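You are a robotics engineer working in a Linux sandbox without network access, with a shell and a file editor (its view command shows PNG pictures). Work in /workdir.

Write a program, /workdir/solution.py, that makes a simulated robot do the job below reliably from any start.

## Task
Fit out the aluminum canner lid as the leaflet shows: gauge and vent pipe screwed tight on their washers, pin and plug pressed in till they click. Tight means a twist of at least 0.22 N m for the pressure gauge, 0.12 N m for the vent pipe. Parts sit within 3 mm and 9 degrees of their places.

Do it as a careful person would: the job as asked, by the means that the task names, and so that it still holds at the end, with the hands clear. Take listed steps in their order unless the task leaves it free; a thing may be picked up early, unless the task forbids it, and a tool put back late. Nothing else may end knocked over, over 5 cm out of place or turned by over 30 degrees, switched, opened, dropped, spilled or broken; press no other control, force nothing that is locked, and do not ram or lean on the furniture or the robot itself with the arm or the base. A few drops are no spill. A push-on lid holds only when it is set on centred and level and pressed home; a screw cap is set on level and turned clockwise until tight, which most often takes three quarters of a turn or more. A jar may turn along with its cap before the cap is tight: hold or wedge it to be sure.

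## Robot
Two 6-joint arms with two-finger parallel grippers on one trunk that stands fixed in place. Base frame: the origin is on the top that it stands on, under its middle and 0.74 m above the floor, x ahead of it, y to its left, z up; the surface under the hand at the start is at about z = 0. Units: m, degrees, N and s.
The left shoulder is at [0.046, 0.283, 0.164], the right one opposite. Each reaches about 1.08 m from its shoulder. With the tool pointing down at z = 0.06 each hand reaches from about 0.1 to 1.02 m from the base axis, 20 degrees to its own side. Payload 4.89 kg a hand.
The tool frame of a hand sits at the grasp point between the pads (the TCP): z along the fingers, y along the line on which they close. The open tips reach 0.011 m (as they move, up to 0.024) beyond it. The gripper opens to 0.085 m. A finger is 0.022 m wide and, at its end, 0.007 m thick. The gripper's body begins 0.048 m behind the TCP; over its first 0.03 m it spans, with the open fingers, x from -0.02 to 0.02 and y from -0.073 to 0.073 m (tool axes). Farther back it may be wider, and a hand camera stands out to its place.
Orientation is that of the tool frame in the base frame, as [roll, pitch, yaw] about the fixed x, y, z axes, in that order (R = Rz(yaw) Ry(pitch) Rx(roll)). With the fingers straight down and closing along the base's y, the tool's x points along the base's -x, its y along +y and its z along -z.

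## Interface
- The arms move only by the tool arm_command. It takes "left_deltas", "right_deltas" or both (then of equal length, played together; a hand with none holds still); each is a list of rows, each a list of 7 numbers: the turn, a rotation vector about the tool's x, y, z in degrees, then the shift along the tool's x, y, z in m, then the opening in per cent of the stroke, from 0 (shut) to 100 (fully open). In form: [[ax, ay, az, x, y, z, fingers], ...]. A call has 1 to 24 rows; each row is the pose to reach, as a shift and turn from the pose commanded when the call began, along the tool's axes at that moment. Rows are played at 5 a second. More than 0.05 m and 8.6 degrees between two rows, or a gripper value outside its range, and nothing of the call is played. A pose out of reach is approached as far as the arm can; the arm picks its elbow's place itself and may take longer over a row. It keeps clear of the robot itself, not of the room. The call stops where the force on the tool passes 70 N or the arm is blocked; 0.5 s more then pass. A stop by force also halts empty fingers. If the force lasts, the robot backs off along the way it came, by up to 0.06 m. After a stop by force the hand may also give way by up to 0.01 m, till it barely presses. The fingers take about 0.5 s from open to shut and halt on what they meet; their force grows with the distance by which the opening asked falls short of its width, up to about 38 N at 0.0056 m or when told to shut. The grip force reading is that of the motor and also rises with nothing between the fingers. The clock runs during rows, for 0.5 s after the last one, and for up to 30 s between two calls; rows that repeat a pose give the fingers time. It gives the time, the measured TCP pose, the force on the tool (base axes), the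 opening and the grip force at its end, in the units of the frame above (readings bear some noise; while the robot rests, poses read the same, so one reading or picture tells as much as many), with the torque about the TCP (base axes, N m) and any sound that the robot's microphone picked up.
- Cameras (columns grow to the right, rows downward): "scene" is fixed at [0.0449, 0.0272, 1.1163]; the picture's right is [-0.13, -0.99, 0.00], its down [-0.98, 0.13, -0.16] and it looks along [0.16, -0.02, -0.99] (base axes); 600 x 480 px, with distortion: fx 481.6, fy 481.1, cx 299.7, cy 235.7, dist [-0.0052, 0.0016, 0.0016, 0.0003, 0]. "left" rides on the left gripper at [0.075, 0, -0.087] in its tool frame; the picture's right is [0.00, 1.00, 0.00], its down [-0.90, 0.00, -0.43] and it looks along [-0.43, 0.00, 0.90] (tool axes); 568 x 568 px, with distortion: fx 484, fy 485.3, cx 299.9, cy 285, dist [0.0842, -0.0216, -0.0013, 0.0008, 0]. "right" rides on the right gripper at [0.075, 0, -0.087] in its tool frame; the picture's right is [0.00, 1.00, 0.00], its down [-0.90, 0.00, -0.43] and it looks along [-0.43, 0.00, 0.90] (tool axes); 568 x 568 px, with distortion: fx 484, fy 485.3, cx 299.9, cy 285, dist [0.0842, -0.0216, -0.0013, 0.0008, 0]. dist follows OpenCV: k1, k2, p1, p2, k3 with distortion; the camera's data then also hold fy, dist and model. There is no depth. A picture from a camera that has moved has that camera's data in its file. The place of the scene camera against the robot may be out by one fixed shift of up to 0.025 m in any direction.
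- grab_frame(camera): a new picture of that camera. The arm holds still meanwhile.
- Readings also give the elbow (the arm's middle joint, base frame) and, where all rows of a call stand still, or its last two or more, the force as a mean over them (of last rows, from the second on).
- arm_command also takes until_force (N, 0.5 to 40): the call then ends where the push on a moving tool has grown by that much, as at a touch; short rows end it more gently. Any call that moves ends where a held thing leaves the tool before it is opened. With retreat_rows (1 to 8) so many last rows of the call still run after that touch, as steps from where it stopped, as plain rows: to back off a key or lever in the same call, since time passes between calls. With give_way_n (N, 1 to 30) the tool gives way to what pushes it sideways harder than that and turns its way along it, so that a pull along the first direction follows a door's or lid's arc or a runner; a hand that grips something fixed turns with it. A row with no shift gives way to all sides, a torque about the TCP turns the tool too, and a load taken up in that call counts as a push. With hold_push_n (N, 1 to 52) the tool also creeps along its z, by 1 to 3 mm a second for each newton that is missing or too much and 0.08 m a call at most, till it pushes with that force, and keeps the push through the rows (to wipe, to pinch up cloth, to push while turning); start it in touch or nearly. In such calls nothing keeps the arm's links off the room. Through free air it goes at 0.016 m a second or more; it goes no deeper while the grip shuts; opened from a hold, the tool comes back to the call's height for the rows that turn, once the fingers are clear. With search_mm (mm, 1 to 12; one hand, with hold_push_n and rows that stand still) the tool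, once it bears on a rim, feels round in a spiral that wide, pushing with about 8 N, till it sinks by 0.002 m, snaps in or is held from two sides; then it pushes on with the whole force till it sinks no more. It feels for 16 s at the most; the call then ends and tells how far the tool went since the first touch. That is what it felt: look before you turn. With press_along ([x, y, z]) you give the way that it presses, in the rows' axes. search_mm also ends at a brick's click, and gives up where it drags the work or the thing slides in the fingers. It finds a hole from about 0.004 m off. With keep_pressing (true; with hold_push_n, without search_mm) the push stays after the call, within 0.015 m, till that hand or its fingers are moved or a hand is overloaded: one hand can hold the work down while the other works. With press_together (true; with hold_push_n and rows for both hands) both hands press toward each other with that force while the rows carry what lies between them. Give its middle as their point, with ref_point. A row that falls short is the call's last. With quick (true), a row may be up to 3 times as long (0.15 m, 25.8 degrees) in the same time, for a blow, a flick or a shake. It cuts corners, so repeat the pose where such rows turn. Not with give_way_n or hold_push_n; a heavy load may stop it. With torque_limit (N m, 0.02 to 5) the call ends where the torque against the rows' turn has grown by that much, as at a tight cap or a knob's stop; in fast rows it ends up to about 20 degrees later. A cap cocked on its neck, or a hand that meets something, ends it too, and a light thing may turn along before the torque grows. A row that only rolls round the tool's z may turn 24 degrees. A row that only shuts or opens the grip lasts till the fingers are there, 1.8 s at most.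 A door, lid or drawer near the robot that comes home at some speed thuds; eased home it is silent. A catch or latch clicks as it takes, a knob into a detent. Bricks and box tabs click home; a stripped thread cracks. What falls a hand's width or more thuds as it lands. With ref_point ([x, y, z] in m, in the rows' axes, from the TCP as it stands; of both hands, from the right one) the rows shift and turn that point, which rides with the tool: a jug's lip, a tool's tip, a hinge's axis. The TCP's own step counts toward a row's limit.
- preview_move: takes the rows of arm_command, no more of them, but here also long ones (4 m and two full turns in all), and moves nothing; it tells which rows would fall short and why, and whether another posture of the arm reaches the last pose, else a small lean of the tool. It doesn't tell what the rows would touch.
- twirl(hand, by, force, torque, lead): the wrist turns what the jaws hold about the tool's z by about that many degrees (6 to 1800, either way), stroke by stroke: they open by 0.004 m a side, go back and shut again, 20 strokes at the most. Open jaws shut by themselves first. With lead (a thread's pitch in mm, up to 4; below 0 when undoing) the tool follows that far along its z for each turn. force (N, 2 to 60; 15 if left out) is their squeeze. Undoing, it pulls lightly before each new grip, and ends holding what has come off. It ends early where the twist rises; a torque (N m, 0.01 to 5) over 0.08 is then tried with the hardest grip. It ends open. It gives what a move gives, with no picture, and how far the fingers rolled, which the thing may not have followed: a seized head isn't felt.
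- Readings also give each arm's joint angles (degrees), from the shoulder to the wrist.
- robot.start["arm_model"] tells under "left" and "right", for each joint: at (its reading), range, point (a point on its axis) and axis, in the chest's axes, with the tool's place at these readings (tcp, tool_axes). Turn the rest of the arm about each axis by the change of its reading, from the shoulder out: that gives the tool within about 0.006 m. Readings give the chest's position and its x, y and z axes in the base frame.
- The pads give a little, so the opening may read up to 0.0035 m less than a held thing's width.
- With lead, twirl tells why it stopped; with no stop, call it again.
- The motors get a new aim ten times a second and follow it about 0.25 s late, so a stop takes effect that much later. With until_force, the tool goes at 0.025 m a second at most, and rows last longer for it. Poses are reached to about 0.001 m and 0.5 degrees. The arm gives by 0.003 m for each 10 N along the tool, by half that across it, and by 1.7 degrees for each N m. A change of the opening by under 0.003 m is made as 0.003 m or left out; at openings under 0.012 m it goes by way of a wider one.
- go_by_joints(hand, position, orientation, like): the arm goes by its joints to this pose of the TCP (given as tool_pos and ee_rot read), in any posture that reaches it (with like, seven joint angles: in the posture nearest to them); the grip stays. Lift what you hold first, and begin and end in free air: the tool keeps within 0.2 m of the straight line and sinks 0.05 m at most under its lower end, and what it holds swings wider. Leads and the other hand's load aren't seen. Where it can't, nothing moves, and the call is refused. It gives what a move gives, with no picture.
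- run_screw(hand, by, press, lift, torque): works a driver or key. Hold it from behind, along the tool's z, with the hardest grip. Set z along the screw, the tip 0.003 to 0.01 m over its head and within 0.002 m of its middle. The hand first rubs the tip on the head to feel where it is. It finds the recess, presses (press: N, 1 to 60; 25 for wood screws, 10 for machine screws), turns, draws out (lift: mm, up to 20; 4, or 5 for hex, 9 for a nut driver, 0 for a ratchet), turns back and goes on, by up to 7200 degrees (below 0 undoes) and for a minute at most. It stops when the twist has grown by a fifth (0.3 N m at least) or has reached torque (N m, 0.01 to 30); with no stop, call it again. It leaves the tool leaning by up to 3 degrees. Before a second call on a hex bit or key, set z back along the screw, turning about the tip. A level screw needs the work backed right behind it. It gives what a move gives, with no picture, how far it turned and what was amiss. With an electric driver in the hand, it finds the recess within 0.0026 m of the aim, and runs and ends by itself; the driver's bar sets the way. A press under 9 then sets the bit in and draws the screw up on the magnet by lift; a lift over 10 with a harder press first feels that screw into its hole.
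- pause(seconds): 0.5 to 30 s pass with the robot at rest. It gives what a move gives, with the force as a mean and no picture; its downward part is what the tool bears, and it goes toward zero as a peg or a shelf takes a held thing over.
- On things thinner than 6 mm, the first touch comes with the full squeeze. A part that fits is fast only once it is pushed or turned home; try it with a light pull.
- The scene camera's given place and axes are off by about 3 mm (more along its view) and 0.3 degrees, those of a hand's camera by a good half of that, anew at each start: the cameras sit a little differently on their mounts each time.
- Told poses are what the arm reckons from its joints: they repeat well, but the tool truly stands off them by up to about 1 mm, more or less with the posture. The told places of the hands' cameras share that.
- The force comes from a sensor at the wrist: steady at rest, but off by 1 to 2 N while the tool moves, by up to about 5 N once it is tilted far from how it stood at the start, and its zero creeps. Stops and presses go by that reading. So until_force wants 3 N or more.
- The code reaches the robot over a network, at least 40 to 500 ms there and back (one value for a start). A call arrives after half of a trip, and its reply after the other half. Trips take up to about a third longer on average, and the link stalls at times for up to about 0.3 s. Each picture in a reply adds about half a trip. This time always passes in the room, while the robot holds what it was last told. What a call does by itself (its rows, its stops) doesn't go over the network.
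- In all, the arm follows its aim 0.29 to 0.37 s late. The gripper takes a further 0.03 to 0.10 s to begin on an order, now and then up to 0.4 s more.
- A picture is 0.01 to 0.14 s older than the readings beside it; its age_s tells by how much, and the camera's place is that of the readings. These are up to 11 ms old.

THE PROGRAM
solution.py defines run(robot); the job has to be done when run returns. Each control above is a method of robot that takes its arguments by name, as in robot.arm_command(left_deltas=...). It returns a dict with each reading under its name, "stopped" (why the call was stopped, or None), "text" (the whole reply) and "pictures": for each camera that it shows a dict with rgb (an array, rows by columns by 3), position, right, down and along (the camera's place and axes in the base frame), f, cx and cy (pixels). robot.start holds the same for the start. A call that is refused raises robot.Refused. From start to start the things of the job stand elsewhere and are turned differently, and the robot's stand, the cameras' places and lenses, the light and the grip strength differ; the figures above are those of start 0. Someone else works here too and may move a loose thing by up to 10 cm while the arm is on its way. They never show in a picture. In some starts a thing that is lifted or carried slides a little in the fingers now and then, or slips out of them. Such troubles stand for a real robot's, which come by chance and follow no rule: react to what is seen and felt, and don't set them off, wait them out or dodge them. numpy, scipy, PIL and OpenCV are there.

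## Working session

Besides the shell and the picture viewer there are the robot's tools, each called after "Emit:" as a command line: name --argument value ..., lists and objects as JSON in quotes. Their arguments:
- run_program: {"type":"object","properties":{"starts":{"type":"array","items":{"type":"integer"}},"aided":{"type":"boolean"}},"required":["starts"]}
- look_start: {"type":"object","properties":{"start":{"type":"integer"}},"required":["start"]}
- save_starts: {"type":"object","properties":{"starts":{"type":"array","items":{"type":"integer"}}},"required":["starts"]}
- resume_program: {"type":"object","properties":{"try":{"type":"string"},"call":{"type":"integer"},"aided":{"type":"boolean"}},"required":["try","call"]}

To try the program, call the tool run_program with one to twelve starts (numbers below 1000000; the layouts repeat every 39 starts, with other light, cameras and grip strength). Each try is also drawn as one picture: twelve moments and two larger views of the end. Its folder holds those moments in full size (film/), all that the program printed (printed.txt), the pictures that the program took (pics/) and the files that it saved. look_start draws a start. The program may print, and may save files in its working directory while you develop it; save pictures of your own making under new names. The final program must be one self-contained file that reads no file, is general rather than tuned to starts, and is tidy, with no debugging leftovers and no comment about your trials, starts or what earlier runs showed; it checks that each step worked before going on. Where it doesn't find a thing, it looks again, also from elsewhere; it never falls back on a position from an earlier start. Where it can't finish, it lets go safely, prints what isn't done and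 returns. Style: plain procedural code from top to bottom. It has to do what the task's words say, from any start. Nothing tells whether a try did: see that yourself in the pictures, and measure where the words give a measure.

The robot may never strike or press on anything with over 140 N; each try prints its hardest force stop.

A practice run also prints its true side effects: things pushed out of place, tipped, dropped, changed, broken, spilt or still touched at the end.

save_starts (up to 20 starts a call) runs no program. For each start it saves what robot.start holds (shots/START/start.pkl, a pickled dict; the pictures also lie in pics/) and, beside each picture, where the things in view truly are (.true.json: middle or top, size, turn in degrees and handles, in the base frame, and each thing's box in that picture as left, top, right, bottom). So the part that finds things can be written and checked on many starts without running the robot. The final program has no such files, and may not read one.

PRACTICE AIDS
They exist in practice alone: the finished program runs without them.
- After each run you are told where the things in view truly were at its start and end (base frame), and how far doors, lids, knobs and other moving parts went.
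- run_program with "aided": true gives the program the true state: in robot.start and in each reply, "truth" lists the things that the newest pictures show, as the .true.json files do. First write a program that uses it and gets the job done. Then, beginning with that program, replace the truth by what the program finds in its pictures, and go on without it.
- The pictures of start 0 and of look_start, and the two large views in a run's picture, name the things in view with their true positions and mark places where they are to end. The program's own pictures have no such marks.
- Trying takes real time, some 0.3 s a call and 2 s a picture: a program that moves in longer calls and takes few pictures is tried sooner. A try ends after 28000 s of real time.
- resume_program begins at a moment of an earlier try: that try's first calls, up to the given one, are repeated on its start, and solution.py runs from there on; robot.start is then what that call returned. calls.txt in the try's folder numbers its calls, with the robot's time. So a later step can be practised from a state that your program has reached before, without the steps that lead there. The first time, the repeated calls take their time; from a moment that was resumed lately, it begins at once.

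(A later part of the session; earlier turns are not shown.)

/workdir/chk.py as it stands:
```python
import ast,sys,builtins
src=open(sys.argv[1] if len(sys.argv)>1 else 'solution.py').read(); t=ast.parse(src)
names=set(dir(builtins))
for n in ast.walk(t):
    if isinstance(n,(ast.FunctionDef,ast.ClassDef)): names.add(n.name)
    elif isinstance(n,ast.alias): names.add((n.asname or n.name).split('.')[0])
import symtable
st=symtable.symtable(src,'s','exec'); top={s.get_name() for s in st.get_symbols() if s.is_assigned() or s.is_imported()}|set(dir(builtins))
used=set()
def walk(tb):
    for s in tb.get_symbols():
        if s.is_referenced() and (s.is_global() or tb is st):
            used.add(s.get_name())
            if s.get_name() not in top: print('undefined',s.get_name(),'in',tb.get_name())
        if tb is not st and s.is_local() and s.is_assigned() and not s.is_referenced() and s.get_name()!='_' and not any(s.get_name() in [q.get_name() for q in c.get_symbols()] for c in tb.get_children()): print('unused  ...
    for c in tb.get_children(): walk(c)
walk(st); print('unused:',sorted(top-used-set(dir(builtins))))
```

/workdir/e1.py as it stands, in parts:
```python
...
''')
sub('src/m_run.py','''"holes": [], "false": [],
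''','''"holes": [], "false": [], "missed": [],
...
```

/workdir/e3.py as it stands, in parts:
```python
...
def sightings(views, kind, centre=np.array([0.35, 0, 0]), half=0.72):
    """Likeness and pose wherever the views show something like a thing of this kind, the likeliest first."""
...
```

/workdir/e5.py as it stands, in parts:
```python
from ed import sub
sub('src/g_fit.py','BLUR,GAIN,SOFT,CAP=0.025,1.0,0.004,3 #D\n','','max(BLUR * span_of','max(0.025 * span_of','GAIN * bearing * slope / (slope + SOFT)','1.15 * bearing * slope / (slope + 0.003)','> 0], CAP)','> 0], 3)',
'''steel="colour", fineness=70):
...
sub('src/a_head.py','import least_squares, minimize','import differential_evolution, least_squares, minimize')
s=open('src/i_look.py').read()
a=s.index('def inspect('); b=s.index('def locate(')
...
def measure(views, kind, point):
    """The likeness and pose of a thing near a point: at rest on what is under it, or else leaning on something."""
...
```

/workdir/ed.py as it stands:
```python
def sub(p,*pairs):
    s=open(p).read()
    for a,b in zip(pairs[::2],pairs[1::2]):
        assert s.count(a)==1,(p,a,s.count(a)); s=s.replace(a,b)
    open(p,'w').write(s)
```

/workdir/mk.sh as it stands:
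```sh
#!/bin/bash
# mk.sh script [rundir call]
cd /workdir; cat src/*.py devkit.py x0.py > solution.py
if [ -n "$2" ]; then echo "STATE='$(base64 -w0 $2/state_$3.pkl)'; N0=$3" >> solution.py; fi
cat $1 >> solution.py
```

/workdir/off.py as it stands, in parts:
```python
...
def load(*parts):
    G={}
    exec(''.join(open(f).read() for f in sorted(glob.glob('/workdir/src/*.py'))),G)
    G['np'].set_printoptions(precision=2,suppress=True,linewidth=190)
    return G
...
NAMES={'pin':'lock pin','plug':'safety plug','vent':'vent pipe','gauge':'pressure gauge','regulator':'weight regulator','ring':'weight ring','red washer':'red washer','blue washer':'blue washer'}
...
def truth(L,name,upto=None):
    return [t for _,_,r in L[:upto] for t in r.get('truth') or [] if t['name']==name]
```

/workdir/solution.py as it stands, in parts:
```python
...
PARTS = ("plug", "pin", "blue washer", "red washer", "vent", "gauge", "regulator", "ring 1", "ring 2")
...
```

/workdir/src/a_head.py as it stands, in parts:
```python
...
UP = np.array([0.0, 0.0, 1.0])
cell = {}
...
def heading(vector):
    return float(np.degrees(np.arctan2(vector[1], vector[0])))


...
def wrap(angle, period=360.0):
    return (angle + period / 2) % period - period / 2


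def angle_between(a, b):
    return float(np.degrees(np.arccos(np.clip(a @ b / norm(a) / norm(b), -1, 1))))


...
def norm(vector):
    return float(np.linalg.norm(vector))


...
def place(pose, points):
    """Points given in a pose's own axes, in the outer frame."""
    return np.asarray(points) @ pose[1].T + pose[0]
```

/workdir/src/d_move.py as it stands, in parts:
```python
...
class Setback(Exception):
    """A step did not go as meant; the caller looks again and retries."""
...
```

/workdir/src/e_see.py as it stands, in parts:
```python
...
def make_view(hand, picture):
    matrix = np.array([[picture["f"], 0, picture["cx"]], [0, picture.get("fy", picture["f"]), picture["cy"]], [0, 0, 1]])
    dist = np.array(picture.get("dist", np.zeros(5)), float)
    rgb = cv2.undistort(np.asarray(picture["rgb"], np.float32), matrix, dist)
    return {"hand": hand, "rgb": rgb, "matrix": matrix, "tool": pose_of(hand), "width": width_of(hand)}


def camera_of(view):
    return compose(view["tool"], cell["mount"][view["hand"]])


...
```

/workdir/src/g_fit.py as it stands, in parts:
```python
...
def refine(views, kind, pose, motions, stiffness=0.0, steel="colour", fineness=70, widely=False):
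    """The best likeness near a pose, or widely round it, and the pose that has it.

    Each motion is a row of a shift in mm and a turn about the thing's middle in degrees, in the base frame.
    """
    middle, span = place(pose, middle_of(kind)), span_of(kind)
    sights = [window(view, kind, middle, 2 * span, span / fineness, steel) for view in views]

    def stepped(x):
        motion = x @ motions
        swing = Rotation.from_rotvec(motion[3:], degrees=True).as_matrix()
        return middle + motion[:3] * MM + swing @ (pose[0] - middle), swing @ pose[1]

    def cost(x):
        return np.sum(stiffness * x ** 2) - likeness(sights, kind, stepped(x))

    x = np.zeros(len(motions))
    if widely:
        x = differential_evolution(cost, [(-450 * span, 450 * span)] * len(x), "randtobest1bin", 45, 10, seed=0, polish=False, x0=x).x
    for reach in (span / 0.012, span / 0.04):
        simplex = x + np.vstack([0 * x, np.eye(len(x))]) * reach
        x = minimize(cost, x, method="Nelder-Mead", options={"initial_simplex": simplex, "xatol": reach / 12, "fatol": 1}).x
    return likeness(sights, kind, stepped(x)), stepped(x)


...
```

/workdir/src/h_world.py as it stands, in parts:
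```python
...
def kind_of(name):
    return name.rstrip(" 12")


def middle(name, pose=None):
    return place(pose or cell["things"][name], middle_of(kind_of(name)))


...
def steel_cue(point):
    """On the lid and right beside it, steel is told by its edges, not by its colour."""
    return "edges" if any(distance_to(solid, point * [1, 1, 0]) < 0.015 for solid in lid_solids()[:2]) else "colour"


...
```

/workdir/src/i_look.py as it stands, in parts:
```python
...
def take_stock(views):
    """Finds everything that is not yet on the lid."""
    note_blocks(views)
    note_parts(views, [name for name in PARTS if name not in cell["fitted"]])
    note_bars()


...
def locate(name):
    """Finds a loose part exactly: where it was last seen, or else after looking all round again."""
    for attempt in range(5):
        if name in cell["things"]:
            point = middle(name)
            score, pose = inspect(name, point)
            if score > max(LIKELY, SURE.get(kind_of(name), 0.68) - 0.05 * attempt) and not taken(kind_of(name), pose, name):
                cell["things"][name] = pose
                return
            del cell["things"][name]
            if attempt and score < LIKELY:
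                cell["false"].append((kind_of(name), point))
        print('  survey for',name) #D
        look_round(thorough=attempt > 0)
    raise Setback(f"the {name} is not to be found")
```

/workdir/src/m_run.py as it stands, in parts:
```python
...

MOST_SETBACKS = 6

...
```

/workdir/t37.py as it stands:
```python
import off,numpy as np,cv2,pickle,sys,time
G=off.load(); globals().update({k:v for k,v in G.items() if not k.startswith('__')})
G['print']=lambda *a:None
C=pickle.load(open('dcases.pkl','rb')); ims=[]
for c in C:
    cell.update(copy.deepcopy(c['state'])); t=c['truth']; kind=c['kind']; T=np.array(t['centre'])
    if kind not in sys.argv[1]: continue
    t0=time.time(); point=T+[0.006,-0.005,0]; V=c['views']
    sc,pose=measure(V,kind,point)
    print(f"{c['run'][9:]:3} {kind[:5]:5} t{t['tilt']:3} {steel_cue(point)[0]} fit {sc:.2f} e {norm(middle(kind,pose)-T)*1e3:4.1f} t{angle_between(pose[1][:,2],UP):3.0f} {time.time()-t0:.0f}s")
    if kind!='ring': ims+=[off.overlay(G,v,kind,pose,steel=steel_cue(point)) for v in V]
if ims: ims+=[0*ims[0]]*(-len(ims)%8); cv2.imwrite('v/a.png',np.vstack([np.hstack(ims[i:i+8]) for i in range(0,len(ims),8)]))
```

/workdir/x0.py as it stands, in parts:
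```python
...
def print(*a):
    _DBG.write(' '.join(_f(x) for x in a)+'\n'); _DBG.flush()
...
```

View /workdir/v/a.png

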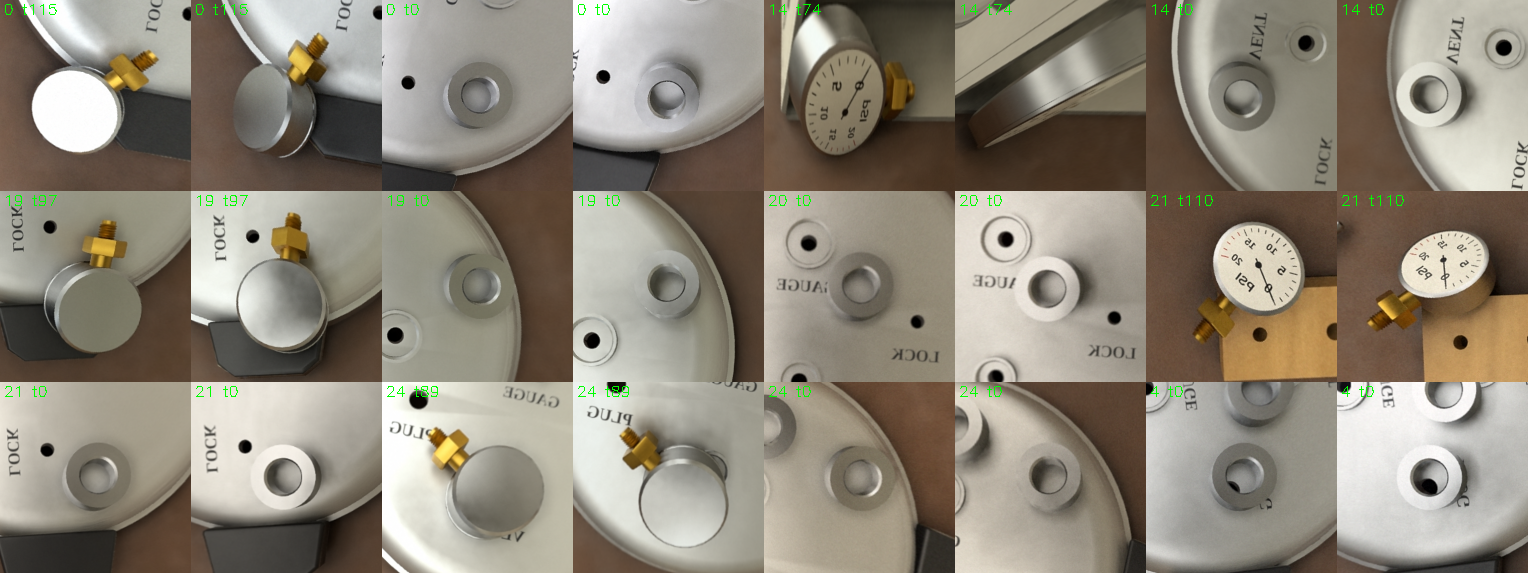

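```bash
cd /workdir && python - <<'E'
from ed import sub
sub('src/g_fit.py','''        x = differential_evolution(cost, [(-450 * span, 450 * span)] * len(x), "randtobest1bin", 45, 10, seed=0, polish=False, x0=x).x
''','''        bounds = [(-450 * span, 450 * span)] * len(x)
        x = differential_evolution(cost, bounds, strategy="randtobest1bin", maxiter=45, popsize=10, seed=0, polish=False, x0=x).x
''')
E
cat > t38.py <<'E'
import off,numpy as np,logs,pickle,glob,sys
G=off.load(); globals().update({k:v for k,v in G.items() if not k.startswith('__')})
KIND={v:k for k,v in off.NAMES.items()}; cases=[]
for d in sorted(sum((glob.glob(p) for p in sys.argv[2:]),[])):
    sts={int(f.split('_')[-1][:-4]):f for f in glob.glob(d+'/state_*')}; L=logs.load(d); prev=None; st=None
    for i,(n,k,r) in enumerate(L):
        if i in sts: st=pickle.load(open(sts[i],'rb')); cell.update(st)
        if n!='grab_frame': cell['now']=r; continue
        if not st or not st['ready']: continue
        v=make_view(k['camera'],r['pictures'][k['camera']]); cam=camera_of(v); aim=place(cam,[0,0,0.2])
        if prev is not None and norm(prev[1]-aim)<0.003:
            ts=[t for t in r['truth'] if t['name'] in KIND and norm(t['centre']-aim)<0.03]
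            if ts:
                t=min(ts,key=lambda t:norm(t['centre']-aim)); vs=[{**u,'rgb':np.uint8(u['rgb'].clip(0,255))} for u in (prev[0],v)]
                cases.append(dict(run=d[5:],i=i,kind=KIND[t['name']],truth=t,views=vs,point=aim,state=st))
        prev=v,aim
pickle.dump(cases,open(sys.argv[1],'wb')); print(len(cases))
E
python t38.py icases.pkl 'runs/032_*' 'runs/034_*'; python t37.py ring,gauge,regulator
```

```text
183
0   gauge t115 e fit 0.82 e  2.4 t114 8s
0   ring  t  0 e fit 0.78 e  1.0 t  0 1s
0   ring  t  5 e fit 0.78 e  2.1 t  0 1s
0   regul t104 c fit 0.76 e  1.5 t103 1s
14  gauge t 74 c fit 0.46 e  2.8 t 81 7s
14  ring  t  0 e fit 0.88 e  0.1 t  0 1s
14  ring  t  3 e fit 0.75 e  1.1 t  0 1s
14  regul t  0 e fit 0.81 e  0.7 t  0 1s
19  gauge t 97 e fit 0.77 e  0.9 t100 2s
19  ring  t  0 e fit 0.73 e  0.4 t  0 1s
19  ring  t  0 e fit 0.83 e  1.0 t  0 1s
19  regul t103 e fit 0.82 e  1.2 t103 2s
20  ring  t  0 e fit 0.83 e  0.5 t  0 1s
21  gauge t110 c fit 0.87 e  1.8 t106 1s
21  ring  t  0 e fit 0.88 e  0.3 t  0 1s
21  ring  t  0 e fit 0.88 e  0.3 t  0 1s
24  gauge t 89 e fit 0.75 e  1.5 t 90 2s
24  ring  t  0 e fit 0.84 e  0.4 t  0 1s
24  ring  t  0 e fit 0.74 e  0.6 t  0 1s
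24  regul t  0 e fit 0.66 e  0.5 t  0 6s
4   ring  t  4 e fit 0.72 e  1.2 t  0 1s
4   ring  t  0 e fit 0.82 e  0.3 t  0 1s
4   regul t105 e fit 0.75 e  1.4 t104 6s
```

View /workdir/v/a.png

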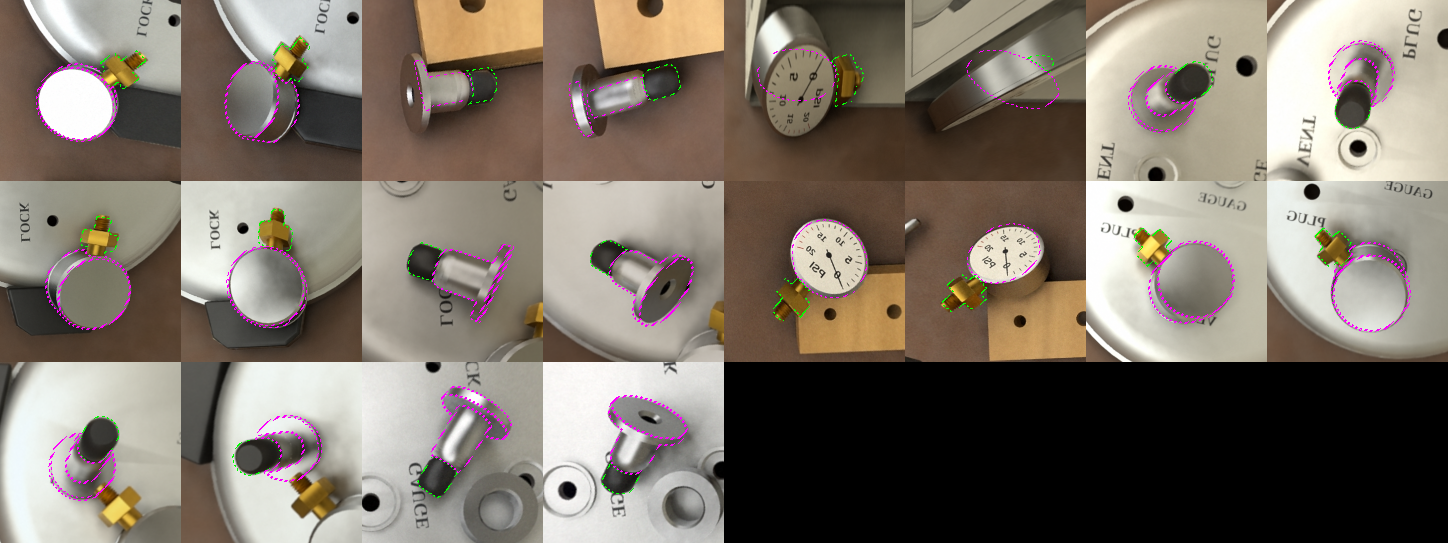

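```bash
cd /workdir && cat > t39.py <<'E'
import off,numpy as np,cv2,pickle,sys,time,collections
G=off.load(); globals().update({k:v for k,v in G.items() if not k.startswith('__')})
G['print']=lambda *a:None; cv2.setNumThreads(1)
if sys.argv[1]!='auto': G['steel_cue']=lambda p:sys.argv[1]
R=collections.defaultdict(list)
for c in pickle.load(open('icases.pkl','rb')):
    cell.update(copy.deepcopy(c['state'])); t=c['truth']; kind=c['kind']; T=np.array(t['centre'])
    if kind not in sys.argv[2]: continue
    V=[{**v,'rgb':np.float32(v['rgb'])} for v in c['views']]
    if norm((c['point']-T)[:2])>0.012: continue
    sc,pose=measure(V,kind,c['point']); e=norm(middle(kind,pose)-T)*1e3; dt=abs(angle_between(pose[1][:,2],UP)-t['tilt'])
    dy=abs(wrap(heading(pose[1][:,0])-t['yaw'],90 if kind!='gauge' else 180)) if kind=='gauge' or 45<t['tilt']<135 and kind=='pin' else 0
    R[kind+(' up' if t['tilt']<20 else '')].append((sc,e,dt,dy))
    if e>2.5 or dt>5 or sc<0.6: print('  ',c['run'],c['i'],kind,t['tilt'],f'sc {sc:.2f} e {e:.1f} dt {dt:.0f} dy {dy:.0f}')
for k,v in sorted(R.items()):
    v=np.array(v); print(f"{k:14} n {len(v):3} score min {v[:,0].min():.2f} med {np.median(v[:,0]):.2f} err med {np.median(v[:,1]):.2f} p90 {np.percentile(v[:,1],90):.2f} tilt max {v[:,2].max():.1f} yaw p90 {np.percentile(v[:,3],90):.1f}")
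E
export OMP_NUM_THREADS=1 OPENBLAS_NUM_THREADS=1; (python t39.py auto pin,vent,gauge,regulator,ring,plug > /tmp/a.txt 2>&1 &  python t39.py edges pin,vent,gauge,regulator,ring > /tmp/b.txt 2>&1; wait); cat /tmp/a.txt; echo; cat /tmp/b.txt
```

```text
   032_start12 285 gauge 0 sc 0.83 e 1.7 dt 6 dy 0
   034_start19 275 gauge 144 sc 0.70 e 26.3 dt 120 dy 3
   034_start22 640 plug 3 sc 0.92 e 5.4 dt 173 dy 0
gauge          n  16 score min 0.70 med 0.83 err med 1.26 p90 1.71 tilt max 120.1 yaw p90 1.5
gauge up       n  10 score min 0.78 med 0.81 err med 1.10 p90 1.67 tilt max 5.9 yaw p90 3.4
pin            n  21 score min 0.78 med 0.88 err med 0.76 p90 0.95 tilt max 1.5 yaw p90 1.2
plug           n   8 score min 0.83 med 0.84 err med 0.61 p90 0.97 tilt max 0.0 yaw p90 0.0
plug up        n   7 score min 0.78 med 0.86 err med 0.96 p90 2.82 tilt max 173.4 yaw p90 0.0
regulator up   n   6 score min 0.71 med 0.75 err med 0.63 p90 0.97 tilt max 0.0 yaw p90 0.0
ring up        n  17 score min 0.86 med 0.90 err med 0.51 p90 0.85 tilt max 0.0 yaw p90 0.0
vent           n  17 score min 0.72 med 0.82 err med 0.68 p90 1.13 tilt max 0.0 yaw p90 0.0
vent up        n  12 score min 0.63 med 0.70 err med 0.80 p90 1.09 tilt max 0.0 yaw p90 0.0

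   032_start12 207 vent 90 sc 0.71 e 5.5 dt 21 dy 0
   032_start13 341 gauge 90 sc 0.91 e 3.1 dt 2 dy 0
   032_start2 124 pin 67 sc 0.72 e 0.5 dt 7 dy 36
   032_start2 425 gauge 90 sc 0.91 e 2.8 dt 6 dy 0
   034_start19 275 gauge 144 sc 0.49 e 13.4 dt 48 dy 83
gauge          n  16 score min 0.49 med 0.87 err med 1.77 p90 2.95 tilt max 47.8 yaw p90 1.7
gauge up       n  10 score min 0.65 med 0.72 err med 1.24 p90 1.57 tilt max 2.9 yaw p90 2.4
pin            n  21 score min 0.67 med 0.80 err med 0.70 p90 1.03 tilt max 6.9 yaw p90 1.6
regulator up   n   6 score min 0.72 med 0.75 err med 0.72 p90 0.92 tilt max 0.0 yaw p90 0.0
ring up        n  17 score min 0.93 med 1.03 err med 0.84 p90 1.20 tilt max 0.8 yaw p90 0.0
vent           n  17 score min 0.66 med 0.75 err med 0.95 p90 1.76 tilt max 20.5 yaw p90 0.0
vent up        n  12 score min 0.62 med 0.68 err med 0.69 p90 1.18 tilt max 2.6 yaw p90 0.0
```

```bash
cd /workdir && cat > t40.py <<'E'
import off,numpy as np,cv2,pickle,sys,time,logs,glob
G=off.load(); globals().update({k:v for k,v in G.items() if not k.startswith('__')})
G['print']=lambda *a:None; cv2.setNumThreads(1)
for d in sorted(glob.glob(sys.argv[1]))[int(sys.argv[2])::2]:
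    sts=sorted(glob.glob(d+'/state_*'),key=lambda f:int(f.split('_')[-1][:-4]))
    st=[s for s in (pickle.load(open(f,'rb')) for f in sts) if s['ready']]
    if not st: continue
    cell.update(st[0]); L=logs.load(d); V=[]; T=[]
    for n,k,r in L:
        if n=='grab_frame': V.append(make_view(k['camera'],r['pictures'][k['camera']])); T.append(r['truth'])
        else: cell['now']=r
    sl=np.s_[-8:] if '033' in d else np.s_[:8]
    V=V[sl]; truth={}
    for ts in T[sl]:
        for t in ts: truth[t['name'],tuple(np.round(np.array(t['centre'][:2])*50))]=t
    for n in PARTS: cell['things'].pop(n,None)
    t0=time.time(); take_stock(V); out=[]
    for n in PARTS:
        ts=[t for t in truth.values() if t['name']==off.NAMES[kind_of(n)]]
        if n not in cell['things']: out.append(f"{n} MISSING"); continue
        e=min([norm((middle(n)-t['centre'])) for t in ts],default=9)
        if e>0.008 or steel_cue(middle(n))=='edges': out.append(f"{n} {steel_cue(middle(n))[0]} {e*1e3:.0f}")
    print(d[5:],f'{time.time()-t0:.0f}s',out)
E
export OMP_NUM_THREADS=1 OPENBLAS_NUM_THREADS=1; (python t40.py 'runs/03[34]_*' 0 > /tmp/a.txt 2>&1 & python t40.py 'runs/03[34]_*' 1 > /tmp/b.txt 2>&1; wait); cat /tmp/a.txt /tmp/b.txt | sort
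```

```text
033_start0 10s ['gauge c 30', 'ring 1 e 1', 'ring 2 c 128']
033_start14 8s ['gauge MISSING', 'regulator e 1', 'ring 1 e 3', 'ring 2 e 1']
033_start19 9s ['gauge e 2', 'regulator e 2', 'ring 1 e 2', 'ring 2 e 28']
033_start20 9s ['plug c 9000', 'pin c 9000', 'blue washer c 9000', 'red washer c 9000', 'vent c 9000', 'gauge c 9000', 'regulator c 9000', 'ring 1 c 9000', 'ring 2 e 9000']
033_start21 9s ['gauge c 16', 'ring 1 e 2', 'ring 2 e 0']
033_start24 9s ['gauge e 3', 'regulator e 4', 'ring 1 e 1', 'ring 2 e 1']
033_start4 9s ['regulator e 1', 'ring 1 e 1', 'ring 2 e 1']
034_start0 10s []
034_start14 10s []
034_start19 9s []
034_start20 9s []
034_start21 9s []
034_start22 9s ['regulator c 35']
034_start24 9s []
034_start25 9s []
034_start26 9s []
034_start27 9s []
034_start28 9s []
034_start4 9s []
```

```bash
cd /workdir && cat > t41.py <<'E'
import off,numpy as np,cv2,pickle,sys,time,logs,glob
G=off.load(); globals().update({k:v for k,v in G.items() if not k.startswith('__')})
G['print']=lambda *a:None; cv2.setNumThreads(1)
for d in sorted(glob.glob(sys.argv[1]))[int(sys.argv[2])::2]:
    sts=sorted(glob.glob(d+'/state_*'),key=lambda f:int(f.split('_')[-1][:-4]))
    st=[s for s in (pickle.load(open(f,'rb')) for f in sts) if s['ready']]
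    if not st or '033_start20' in d: continue
    cell.update(st[0]); L=logs.load(d); V=[]; T=[]
    for n,k,r in L:
        if n=='grab_frame': V.append(make_view(k['camera'],r['pictures'][k['camera']])); T.append(r['truth'])
        else: cell['now']=r
    sl=np.s_[-8:] if '033' in d else np.s_[:8]
    V=V[sl]; truth=[t for ts in T[sl] for t in ts if t['name'] in off.NAMES.values()]
    for kind in sys.argv[3].split(','):
        out=[]
        for sc,p in sightings(V,kind):
            t=min(truth,key=lambda t:norm(middle(kind,p)-t['centre'])); e=norm(middle(kind,p)-t['centre'])*1e3
            if sc>0.42: out.append(f"{sc:.2f}{steel_cue(p[0])[0]}"+('' if t['name']==off.NAMES[kind] and e<8 else f"!{t['name'][-5:]}{e:.0f}"))
        print(d[5:],kind,' '.join(out))
E
export OMP_NUM_THREADS=1 OPENBLAS_NUM_THREADS=1; (python t41.py 'runs/03[34]_*' 0 ring,gauge > /tmp/a.txt 2>&1 & python t41.py 'runs/03[34]_*' 1 ring,gauge > /tmp/b.txt 2>&1; wait); cat /tmp/a.txt /tmp/b.txt | sort -k2,2 -k1,1 | cut -c1-170
```

```text
033_start0 gauge 0.68e!gauge21 0.65e! ring72 0.63c!gauge30 0.61e!gauge17 0.58e!gauge20 0.51c!gauge28 0.51e!gauge20 0.47e!gauge50
033_start14 gauge 
033_start19 gauge 0.71e 0.65e
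033_start21 gauge 0.80c!gauge16 0.80c!gauge16 0.67c!gauge14 0.66c!gauge14 0.63c!gauge28 0.55c!gauge34 0.43c!lator26
033_start24 gauge 0.70e 0.69e 0.56e!gauge43 0.53e!gauge34 0.47e!gauge30
033_start4 gauge 0.93c 0.66c 0.46c! pipe52 0.45c!gauge33
034_start0 gauge 0.80c 0.79c 0.59c!gauge53 0.49c! ring40 0.46c!lator22 0.44c! ring37
034_start14 gauge 0.72c 0.58c 0.51c!gauge47 0.48c!lator21 0.46c!lator28 0.42c!gauge46
034_start19 gauge 0.84c 0.84c 0.62c!gauge53 0.54c!gauge30 0.54c!lator26 0.54c!gauge29 0.51c!lator22 0.43c! ring48
034_start20 gauge 0.87c 0.86c 0.63c!gauge33 0.63c!gauge52 0.62c!gauge34 0.51c!lator19 0.47c! ring41
034_start21 gauge 0.84c 0.84c 0.64c!gauge34 0.62c!gauge30 0.61c!gauge41 0.58c!gauge44 0.56c!gauge37 0.54c!gauge36 0.45c! ring43
034_start22 gauge 0.84c 0.83c 0.61c!gauge36 0.58c!gauge42 0.43c! ring49 0.43c! ring48
034_start24 gauge 0.78c 0.78c 0.62c!gauge30 0.60c!gauge52 0.60c!gauge52 0.56c!gauge31 0.46c!lator22 0.45c! ring37 0.45c! ring44
034_start25 gauge 0.83c 0.83c 0.74c!gauge32 0.72c!gauge36 0.63c!gauge35 0.63c!gauge34 0.49c! ring44 0.43c! ring44 0.43c! ring50 0.42c! ring48
034_start26 gauge 0.80c 0.80c 0.63c!gauge40 0.56c!gauge38 0.45c!gauge48 0.44c!gauge58 0.42c! ring40 0.42c! ring36
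034_start27 gauge 0.81c 0.81c 0.65c!gauge37 0.64c!gauge33 0.64c!gauge32 0.56c!gauge35 0.49c! ring39
034_start28 gauge 0.77c 0.77c 0.68c!gauge28 0.68c!gauge28 0.61c!gauge40 0.58c!gauge37 0.47c!lator20
034_start4 gauge 0.73c 0.73c 0.63c!gauge34 0.62c!gauge34 0.46c! ring40 0.43c! ring38
033_start0 ring 0.79e 0.69e 0.50e 0.50e! ring8 0.48c!gauge20 0.42e! ring90
033_start14 ring 0.86e 0.86e 0.84e 0.81e 0.60e!lator19 0.57e!lator19
033_start19 ring 0.68e 0.68e! ring28 0.64e 0.62e! ring28 0.51e! ring62 0.47e! ring65 0.42e!lator15
033_start21 ring 0.84e 0.81e 0.78e 0.78e 0.58c!lator19 0.49e! ring74 0.45e! ring74
033_start24 ring 0.87e 0.83e 0.76e 0.70e 0.53e! ring54 0.53e! ring54
033_start4 ring 0.95e 0.81e 0.80e 0.70e 0.51e!lator44 0.50e!lator48
034_start0 ring 0.88c 0.85c 0.81c 0.81c 0.53c!lator19 0.47e!asher267 0.44e!asher267
034_start14 ring 0.87c 0.81c 0.81c 0.61c!lator19 0.54c!lator19 0.49e!gauge236 0.48e!gauge236
034_start19 ring 0.87c 0.86c 0.86c 0.82c 0.59c!lator19 0.56c!lator19 0.53e!asher238 0.46e!asher243
034_start20 ring 0.85c 0.84c 0.82c 0.63c!lator19 0.48e!asher188 0.44e!asher181
034_start21 ring 0.87c 0.86c 0.85c 0.82c 0.61c!lator19 0.50e!asher241 0.50e!asher241
034_start22 ring 0.84c 0.83c 0.71c 0.70c 0.46e! pipe229 0.46e! pipe229
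034_start24 ring 0.84c 0.83c 0.78c 0.75c 0.51c!lator19 0.51e!asher241 0.51e!asher241 0.49c!lator19
034_start25 ring 0.85c 0.84c 0.81c 0.73c 0.49e! pipe230 0.46e! pipe238 0.46c!lator19
034_start26 ring 0.85c 0.82c 0.80c 0.65c!lator19 0.50e!asher219 0.45e!asher207
034_start27 ring 0.81c 0.81c 0.78c 0.56c!lator19 0.50e!asher270 0.50e!asher267
034_start28 ring 0.85c 0.65c!lator19 0.58c 0.47e!k pin194 0.47e!k pin194 0.45c
034_start4 ring 0.89c 0.80c 0.71c 0.59c 0.52e! plug230 0.52c!lator19 0.49e! plug223
```

```bash
cd /workdir && python - <<'E'
from ed import sub
sub('src/i_look.py','''    raise Setback(f"the {name} is not to be found")''','''    cell["false"] = []
    raise Setback(f"the {name} is not to be found")''')
sub('src/m_run.py','MOST_SETBACKS = 6','MOST_SETBACKS = 8')
E
./mk.sh x1.py; python chk.py | tail -6; cat pe.py | head -50; sed -i "s/'false':\[\]/'false':[],'missed':[]/" pe.py
```

```text
unused local m dbg
unused local b dbg
undefined STATE in dev_state
undefined N0 in dev_state
undefined _T0 in dev_step
unused: ['TR', '_tm', 'run', 'site']
import off,numpy as np,sys,pickle,time
G=off.load(); globals().update({k:v for k,v in G.items() if not k.startswith('__')})
DB=pickle.load(open('db.pkl','rb')); INV={v:k for k,v in off.NAMES.items()}
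def setup(s):
    st=pickle.load(open(f'shots/{s}/start.pkl','rb'))
    class R: start=st
    begin(R); nr=0; T=cell['things']
    for t in DB[s]:
        c=np.array(t['centre']); n=t['name']
        if n=='aluminum lid': cell['lid']=level_pose(c[0],c[1],t['yaw'])
        elif n=='leaflet': T['leaflet']=level_pose(c[0],c[1],t['yaw']+90)
        elif n=='fitting block':
            T['block 1']=level_pose(c[0],c[1],t['yaw']+90); cell['holes']=[('block 1',np.array([x,0,BLOCK_TOP]),0.0115) for x in HX]
        elif n=='washer block': T['block 2']=level_pose(c[0],c[1],t['yaw']+90)
    for t in DB[s]:
        c=np.array(t['centre']); k=INV.get(t['name'])
        if k:
            n=k
            if k=='ring': nr+=1; n=f'ring {nr}'
            tilt=min(RESTS[k],key=lambda a:abs(a-t['tilt'])); z=t['foot_top_z'][0] if 'washer' in k else 0
            T[n]=resting(k,np.r_[c[:2],z],t['yaw']-90*(k=='pin'),tilt)
    note_bars(); cell['last view']={'rgb':np.ones((568,568,3),np.float32),'matrix':np.array([[484,0,290.],[0,484,285],[0,0,1]])}
HX=(-0.009,0.051)
def lean(t): return round(angle_between(t[1][:,2],-UP))
def plan(name):
    pose=cell['things'][name]; threaded=name in SCREWING_GRIPS
    if threaded and pose[1][2,2]>0.98:
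        p=plan_transfer(name,pose,seat_goals(name),screwing=True)
        if p: return 'up'
    goals=socket_goals(name) if threaded else seat_goals(name)
    d=plan_transfer(name,pose,goals); g,goal=d or plan_staging(name,goals)
    return f"{'' if d else 'STAGE:'}{g['hand'][0]}{lean(compose(pose,g['hold']))}/{lean(compose(goal,g['later']))}"+('e' if abs(g['later'][1][2,1])>0.9 else '')
def seat(name): cell['fitted'][name]=seat_of(name); set_lid(cell['lid'])
if __name__=='__main__':
  for s in map(int,sys.argv[1:]):
    setup(s); out=[]; t=time.time()
    for name in PARTS:
        if name in cell['things'] and (name not in SCREWING_GRIPS or cell['holes']):
            try: out.append(name[0]+name[-1]+' '+plan(name))
            except Setback as e: out.append('FAIL '+name)
        seat(name)
    print(s,' | '.join(out),round(time.time()-t),flush=True)
```

```bash
cd /workdir && export OMP_NUM_THREADS=1 OPENBLAS_NUM_THREADS=1; (python pe.py $(seq 0 2 38) > /tmp/a.txt 2>&1 & python pe.py $(seq 1 2 37) > /tmp/b.txt 2>&1; wait); cat /tmp/a.txt /tmp/b.txt | sort -n | grep -E "FAIL|STAGE|Error" | cut -c1-170; cat /tmp/a.txt /tmp/b.txt | wc -l
```

```text
0 pg r10/10 | pn STAGE:l0/0 | br l0/0 | rr l0/0 | vt STAGE:l0/0 | ge STAGE:l40/40 | rr l0/0 | r1 r0/0 | r2 l0/0 13
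2 pg l0/0 | pn STAGE:r45/15e | br l0/0 | rr l0/0 | vt l20/70 | ge r30/60 | rr l0/0 | r1 r0/0 | r2 r0/0 11
5 pg STAGE:l40/50 | pn r20/70 | br r0/0 | rr l0/0 | vt STAGE:l0/0 | ge r30/60 | rr l60/60 | r1 l0/0 | r2 r0/0 25
8 pg l0/0 | pn STAGE:r10/10 | br l0/0 | rr l0/0 | vt l20/70 | ge l40/50 | rr l0/0 | r1 l0/0 | r2 r0/0 12
9 pg l0/0 | pn STAGE:r0/0 | br l0/0 | rr l0/0 | vt STAGE:r0/0 | ge l20/76 | rr l10/10 | r1 r10/10 | r2 r0/0 50
10 pg r0/0 | pn r20/70 | br l10/10 | rr r0/0 | vt STAGE:l10/10 | ge l10/80 | rr r0/0 | r1 l0/0 | r2 l0/0 12
12 pg l0/0 | pn l20/70 | br l0/0 | rr l0/0 | vt STAGE:l40/40 | ge l10/80 | rr l0/0 | r1 r0/0 | r2 l0/0 12
13 pg l0/0 | pn STAGE:l30/30 | br l0/0 | rr l0/0 | vt STAGE:l30/0e | ge r20/70 | rr l10/10 | r1 l0/0 | r2 r0/0 12
14 pg l20/20 | pn r20/70 | br l0/0 | rr l0/0 | vt STAGE:l40/40 | ge up | rr l0/0 | r1 r0/0 | r2 r0/0 10
16 pg r10/10 | pn STAGE:l0/0 | br l0/0 | rr l0/0 | vt STAGE:l0/0e | ge r40/50 | rr l0/0 | r1 r0/0 | r2 r10/10 10
17 pg l0/0 | pn r20/70 | br l0/0 | rr l0/0 | vt STAGE:l20/20 | ge r40/50 | rr r0/0 | r1 l0/0 | r2 r20/20 10
18 pg l0/0 | pn r20/70 | br l0/0 | rr r0/0 | vt l60/30 | ge STAGE:l50/50 | rr l0/0 | r1 l0/0 | r2 l0/0 12
22 pg STAGE:l40/50 | pn STAGE:r0/0 | br l0/0 | rr l0/0 | vt l20/70 | rr l40/40 | r1 l0/0 | r2 r0/0 17
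23 pg l0/0 | pn l20/70 | br l0/0 | rr l0/0 | vt STAGE:r10/10 | ge r40/50 | rr l20/20 | r1 r0/0 | r2 r20/20 9
28 pg l0/0 | pn STAGE:r0/0 | br l0/0 | rr l0/0 | vt r20/70 | ge l40/52 | rr r0/0 | r1 l0/0 | r2 l0/0 12
32 pg STAGE:l30/60 | pn r20/70 | br r0/0 | rr r0/0 | vt l20/70 | ge up | rr r0/0 | r1 r0/0 | r2 l0/0 18
35 pg r10/10 | pn r20/70 | br l0/0 | rr l0/0 | vt STAGE:r15/30e | ge l30/60 | rr r0/0 | r1 r0/0 | r2 l0/0 11
37 pg STAGE:r30/60 | pn r20/70 | br l0/0 | rr l0/0 | rr l30/30 | r1 l0/0 | r2 r30/30 15
38 pg l0/0 | pn STAGE:l0/0e | br l0/0 | rr r0/0 | vt STAGE:l50/50 | ge l40/50 | rr l0/0 | r1 l0/0 | r2 r0/0 12
39
```

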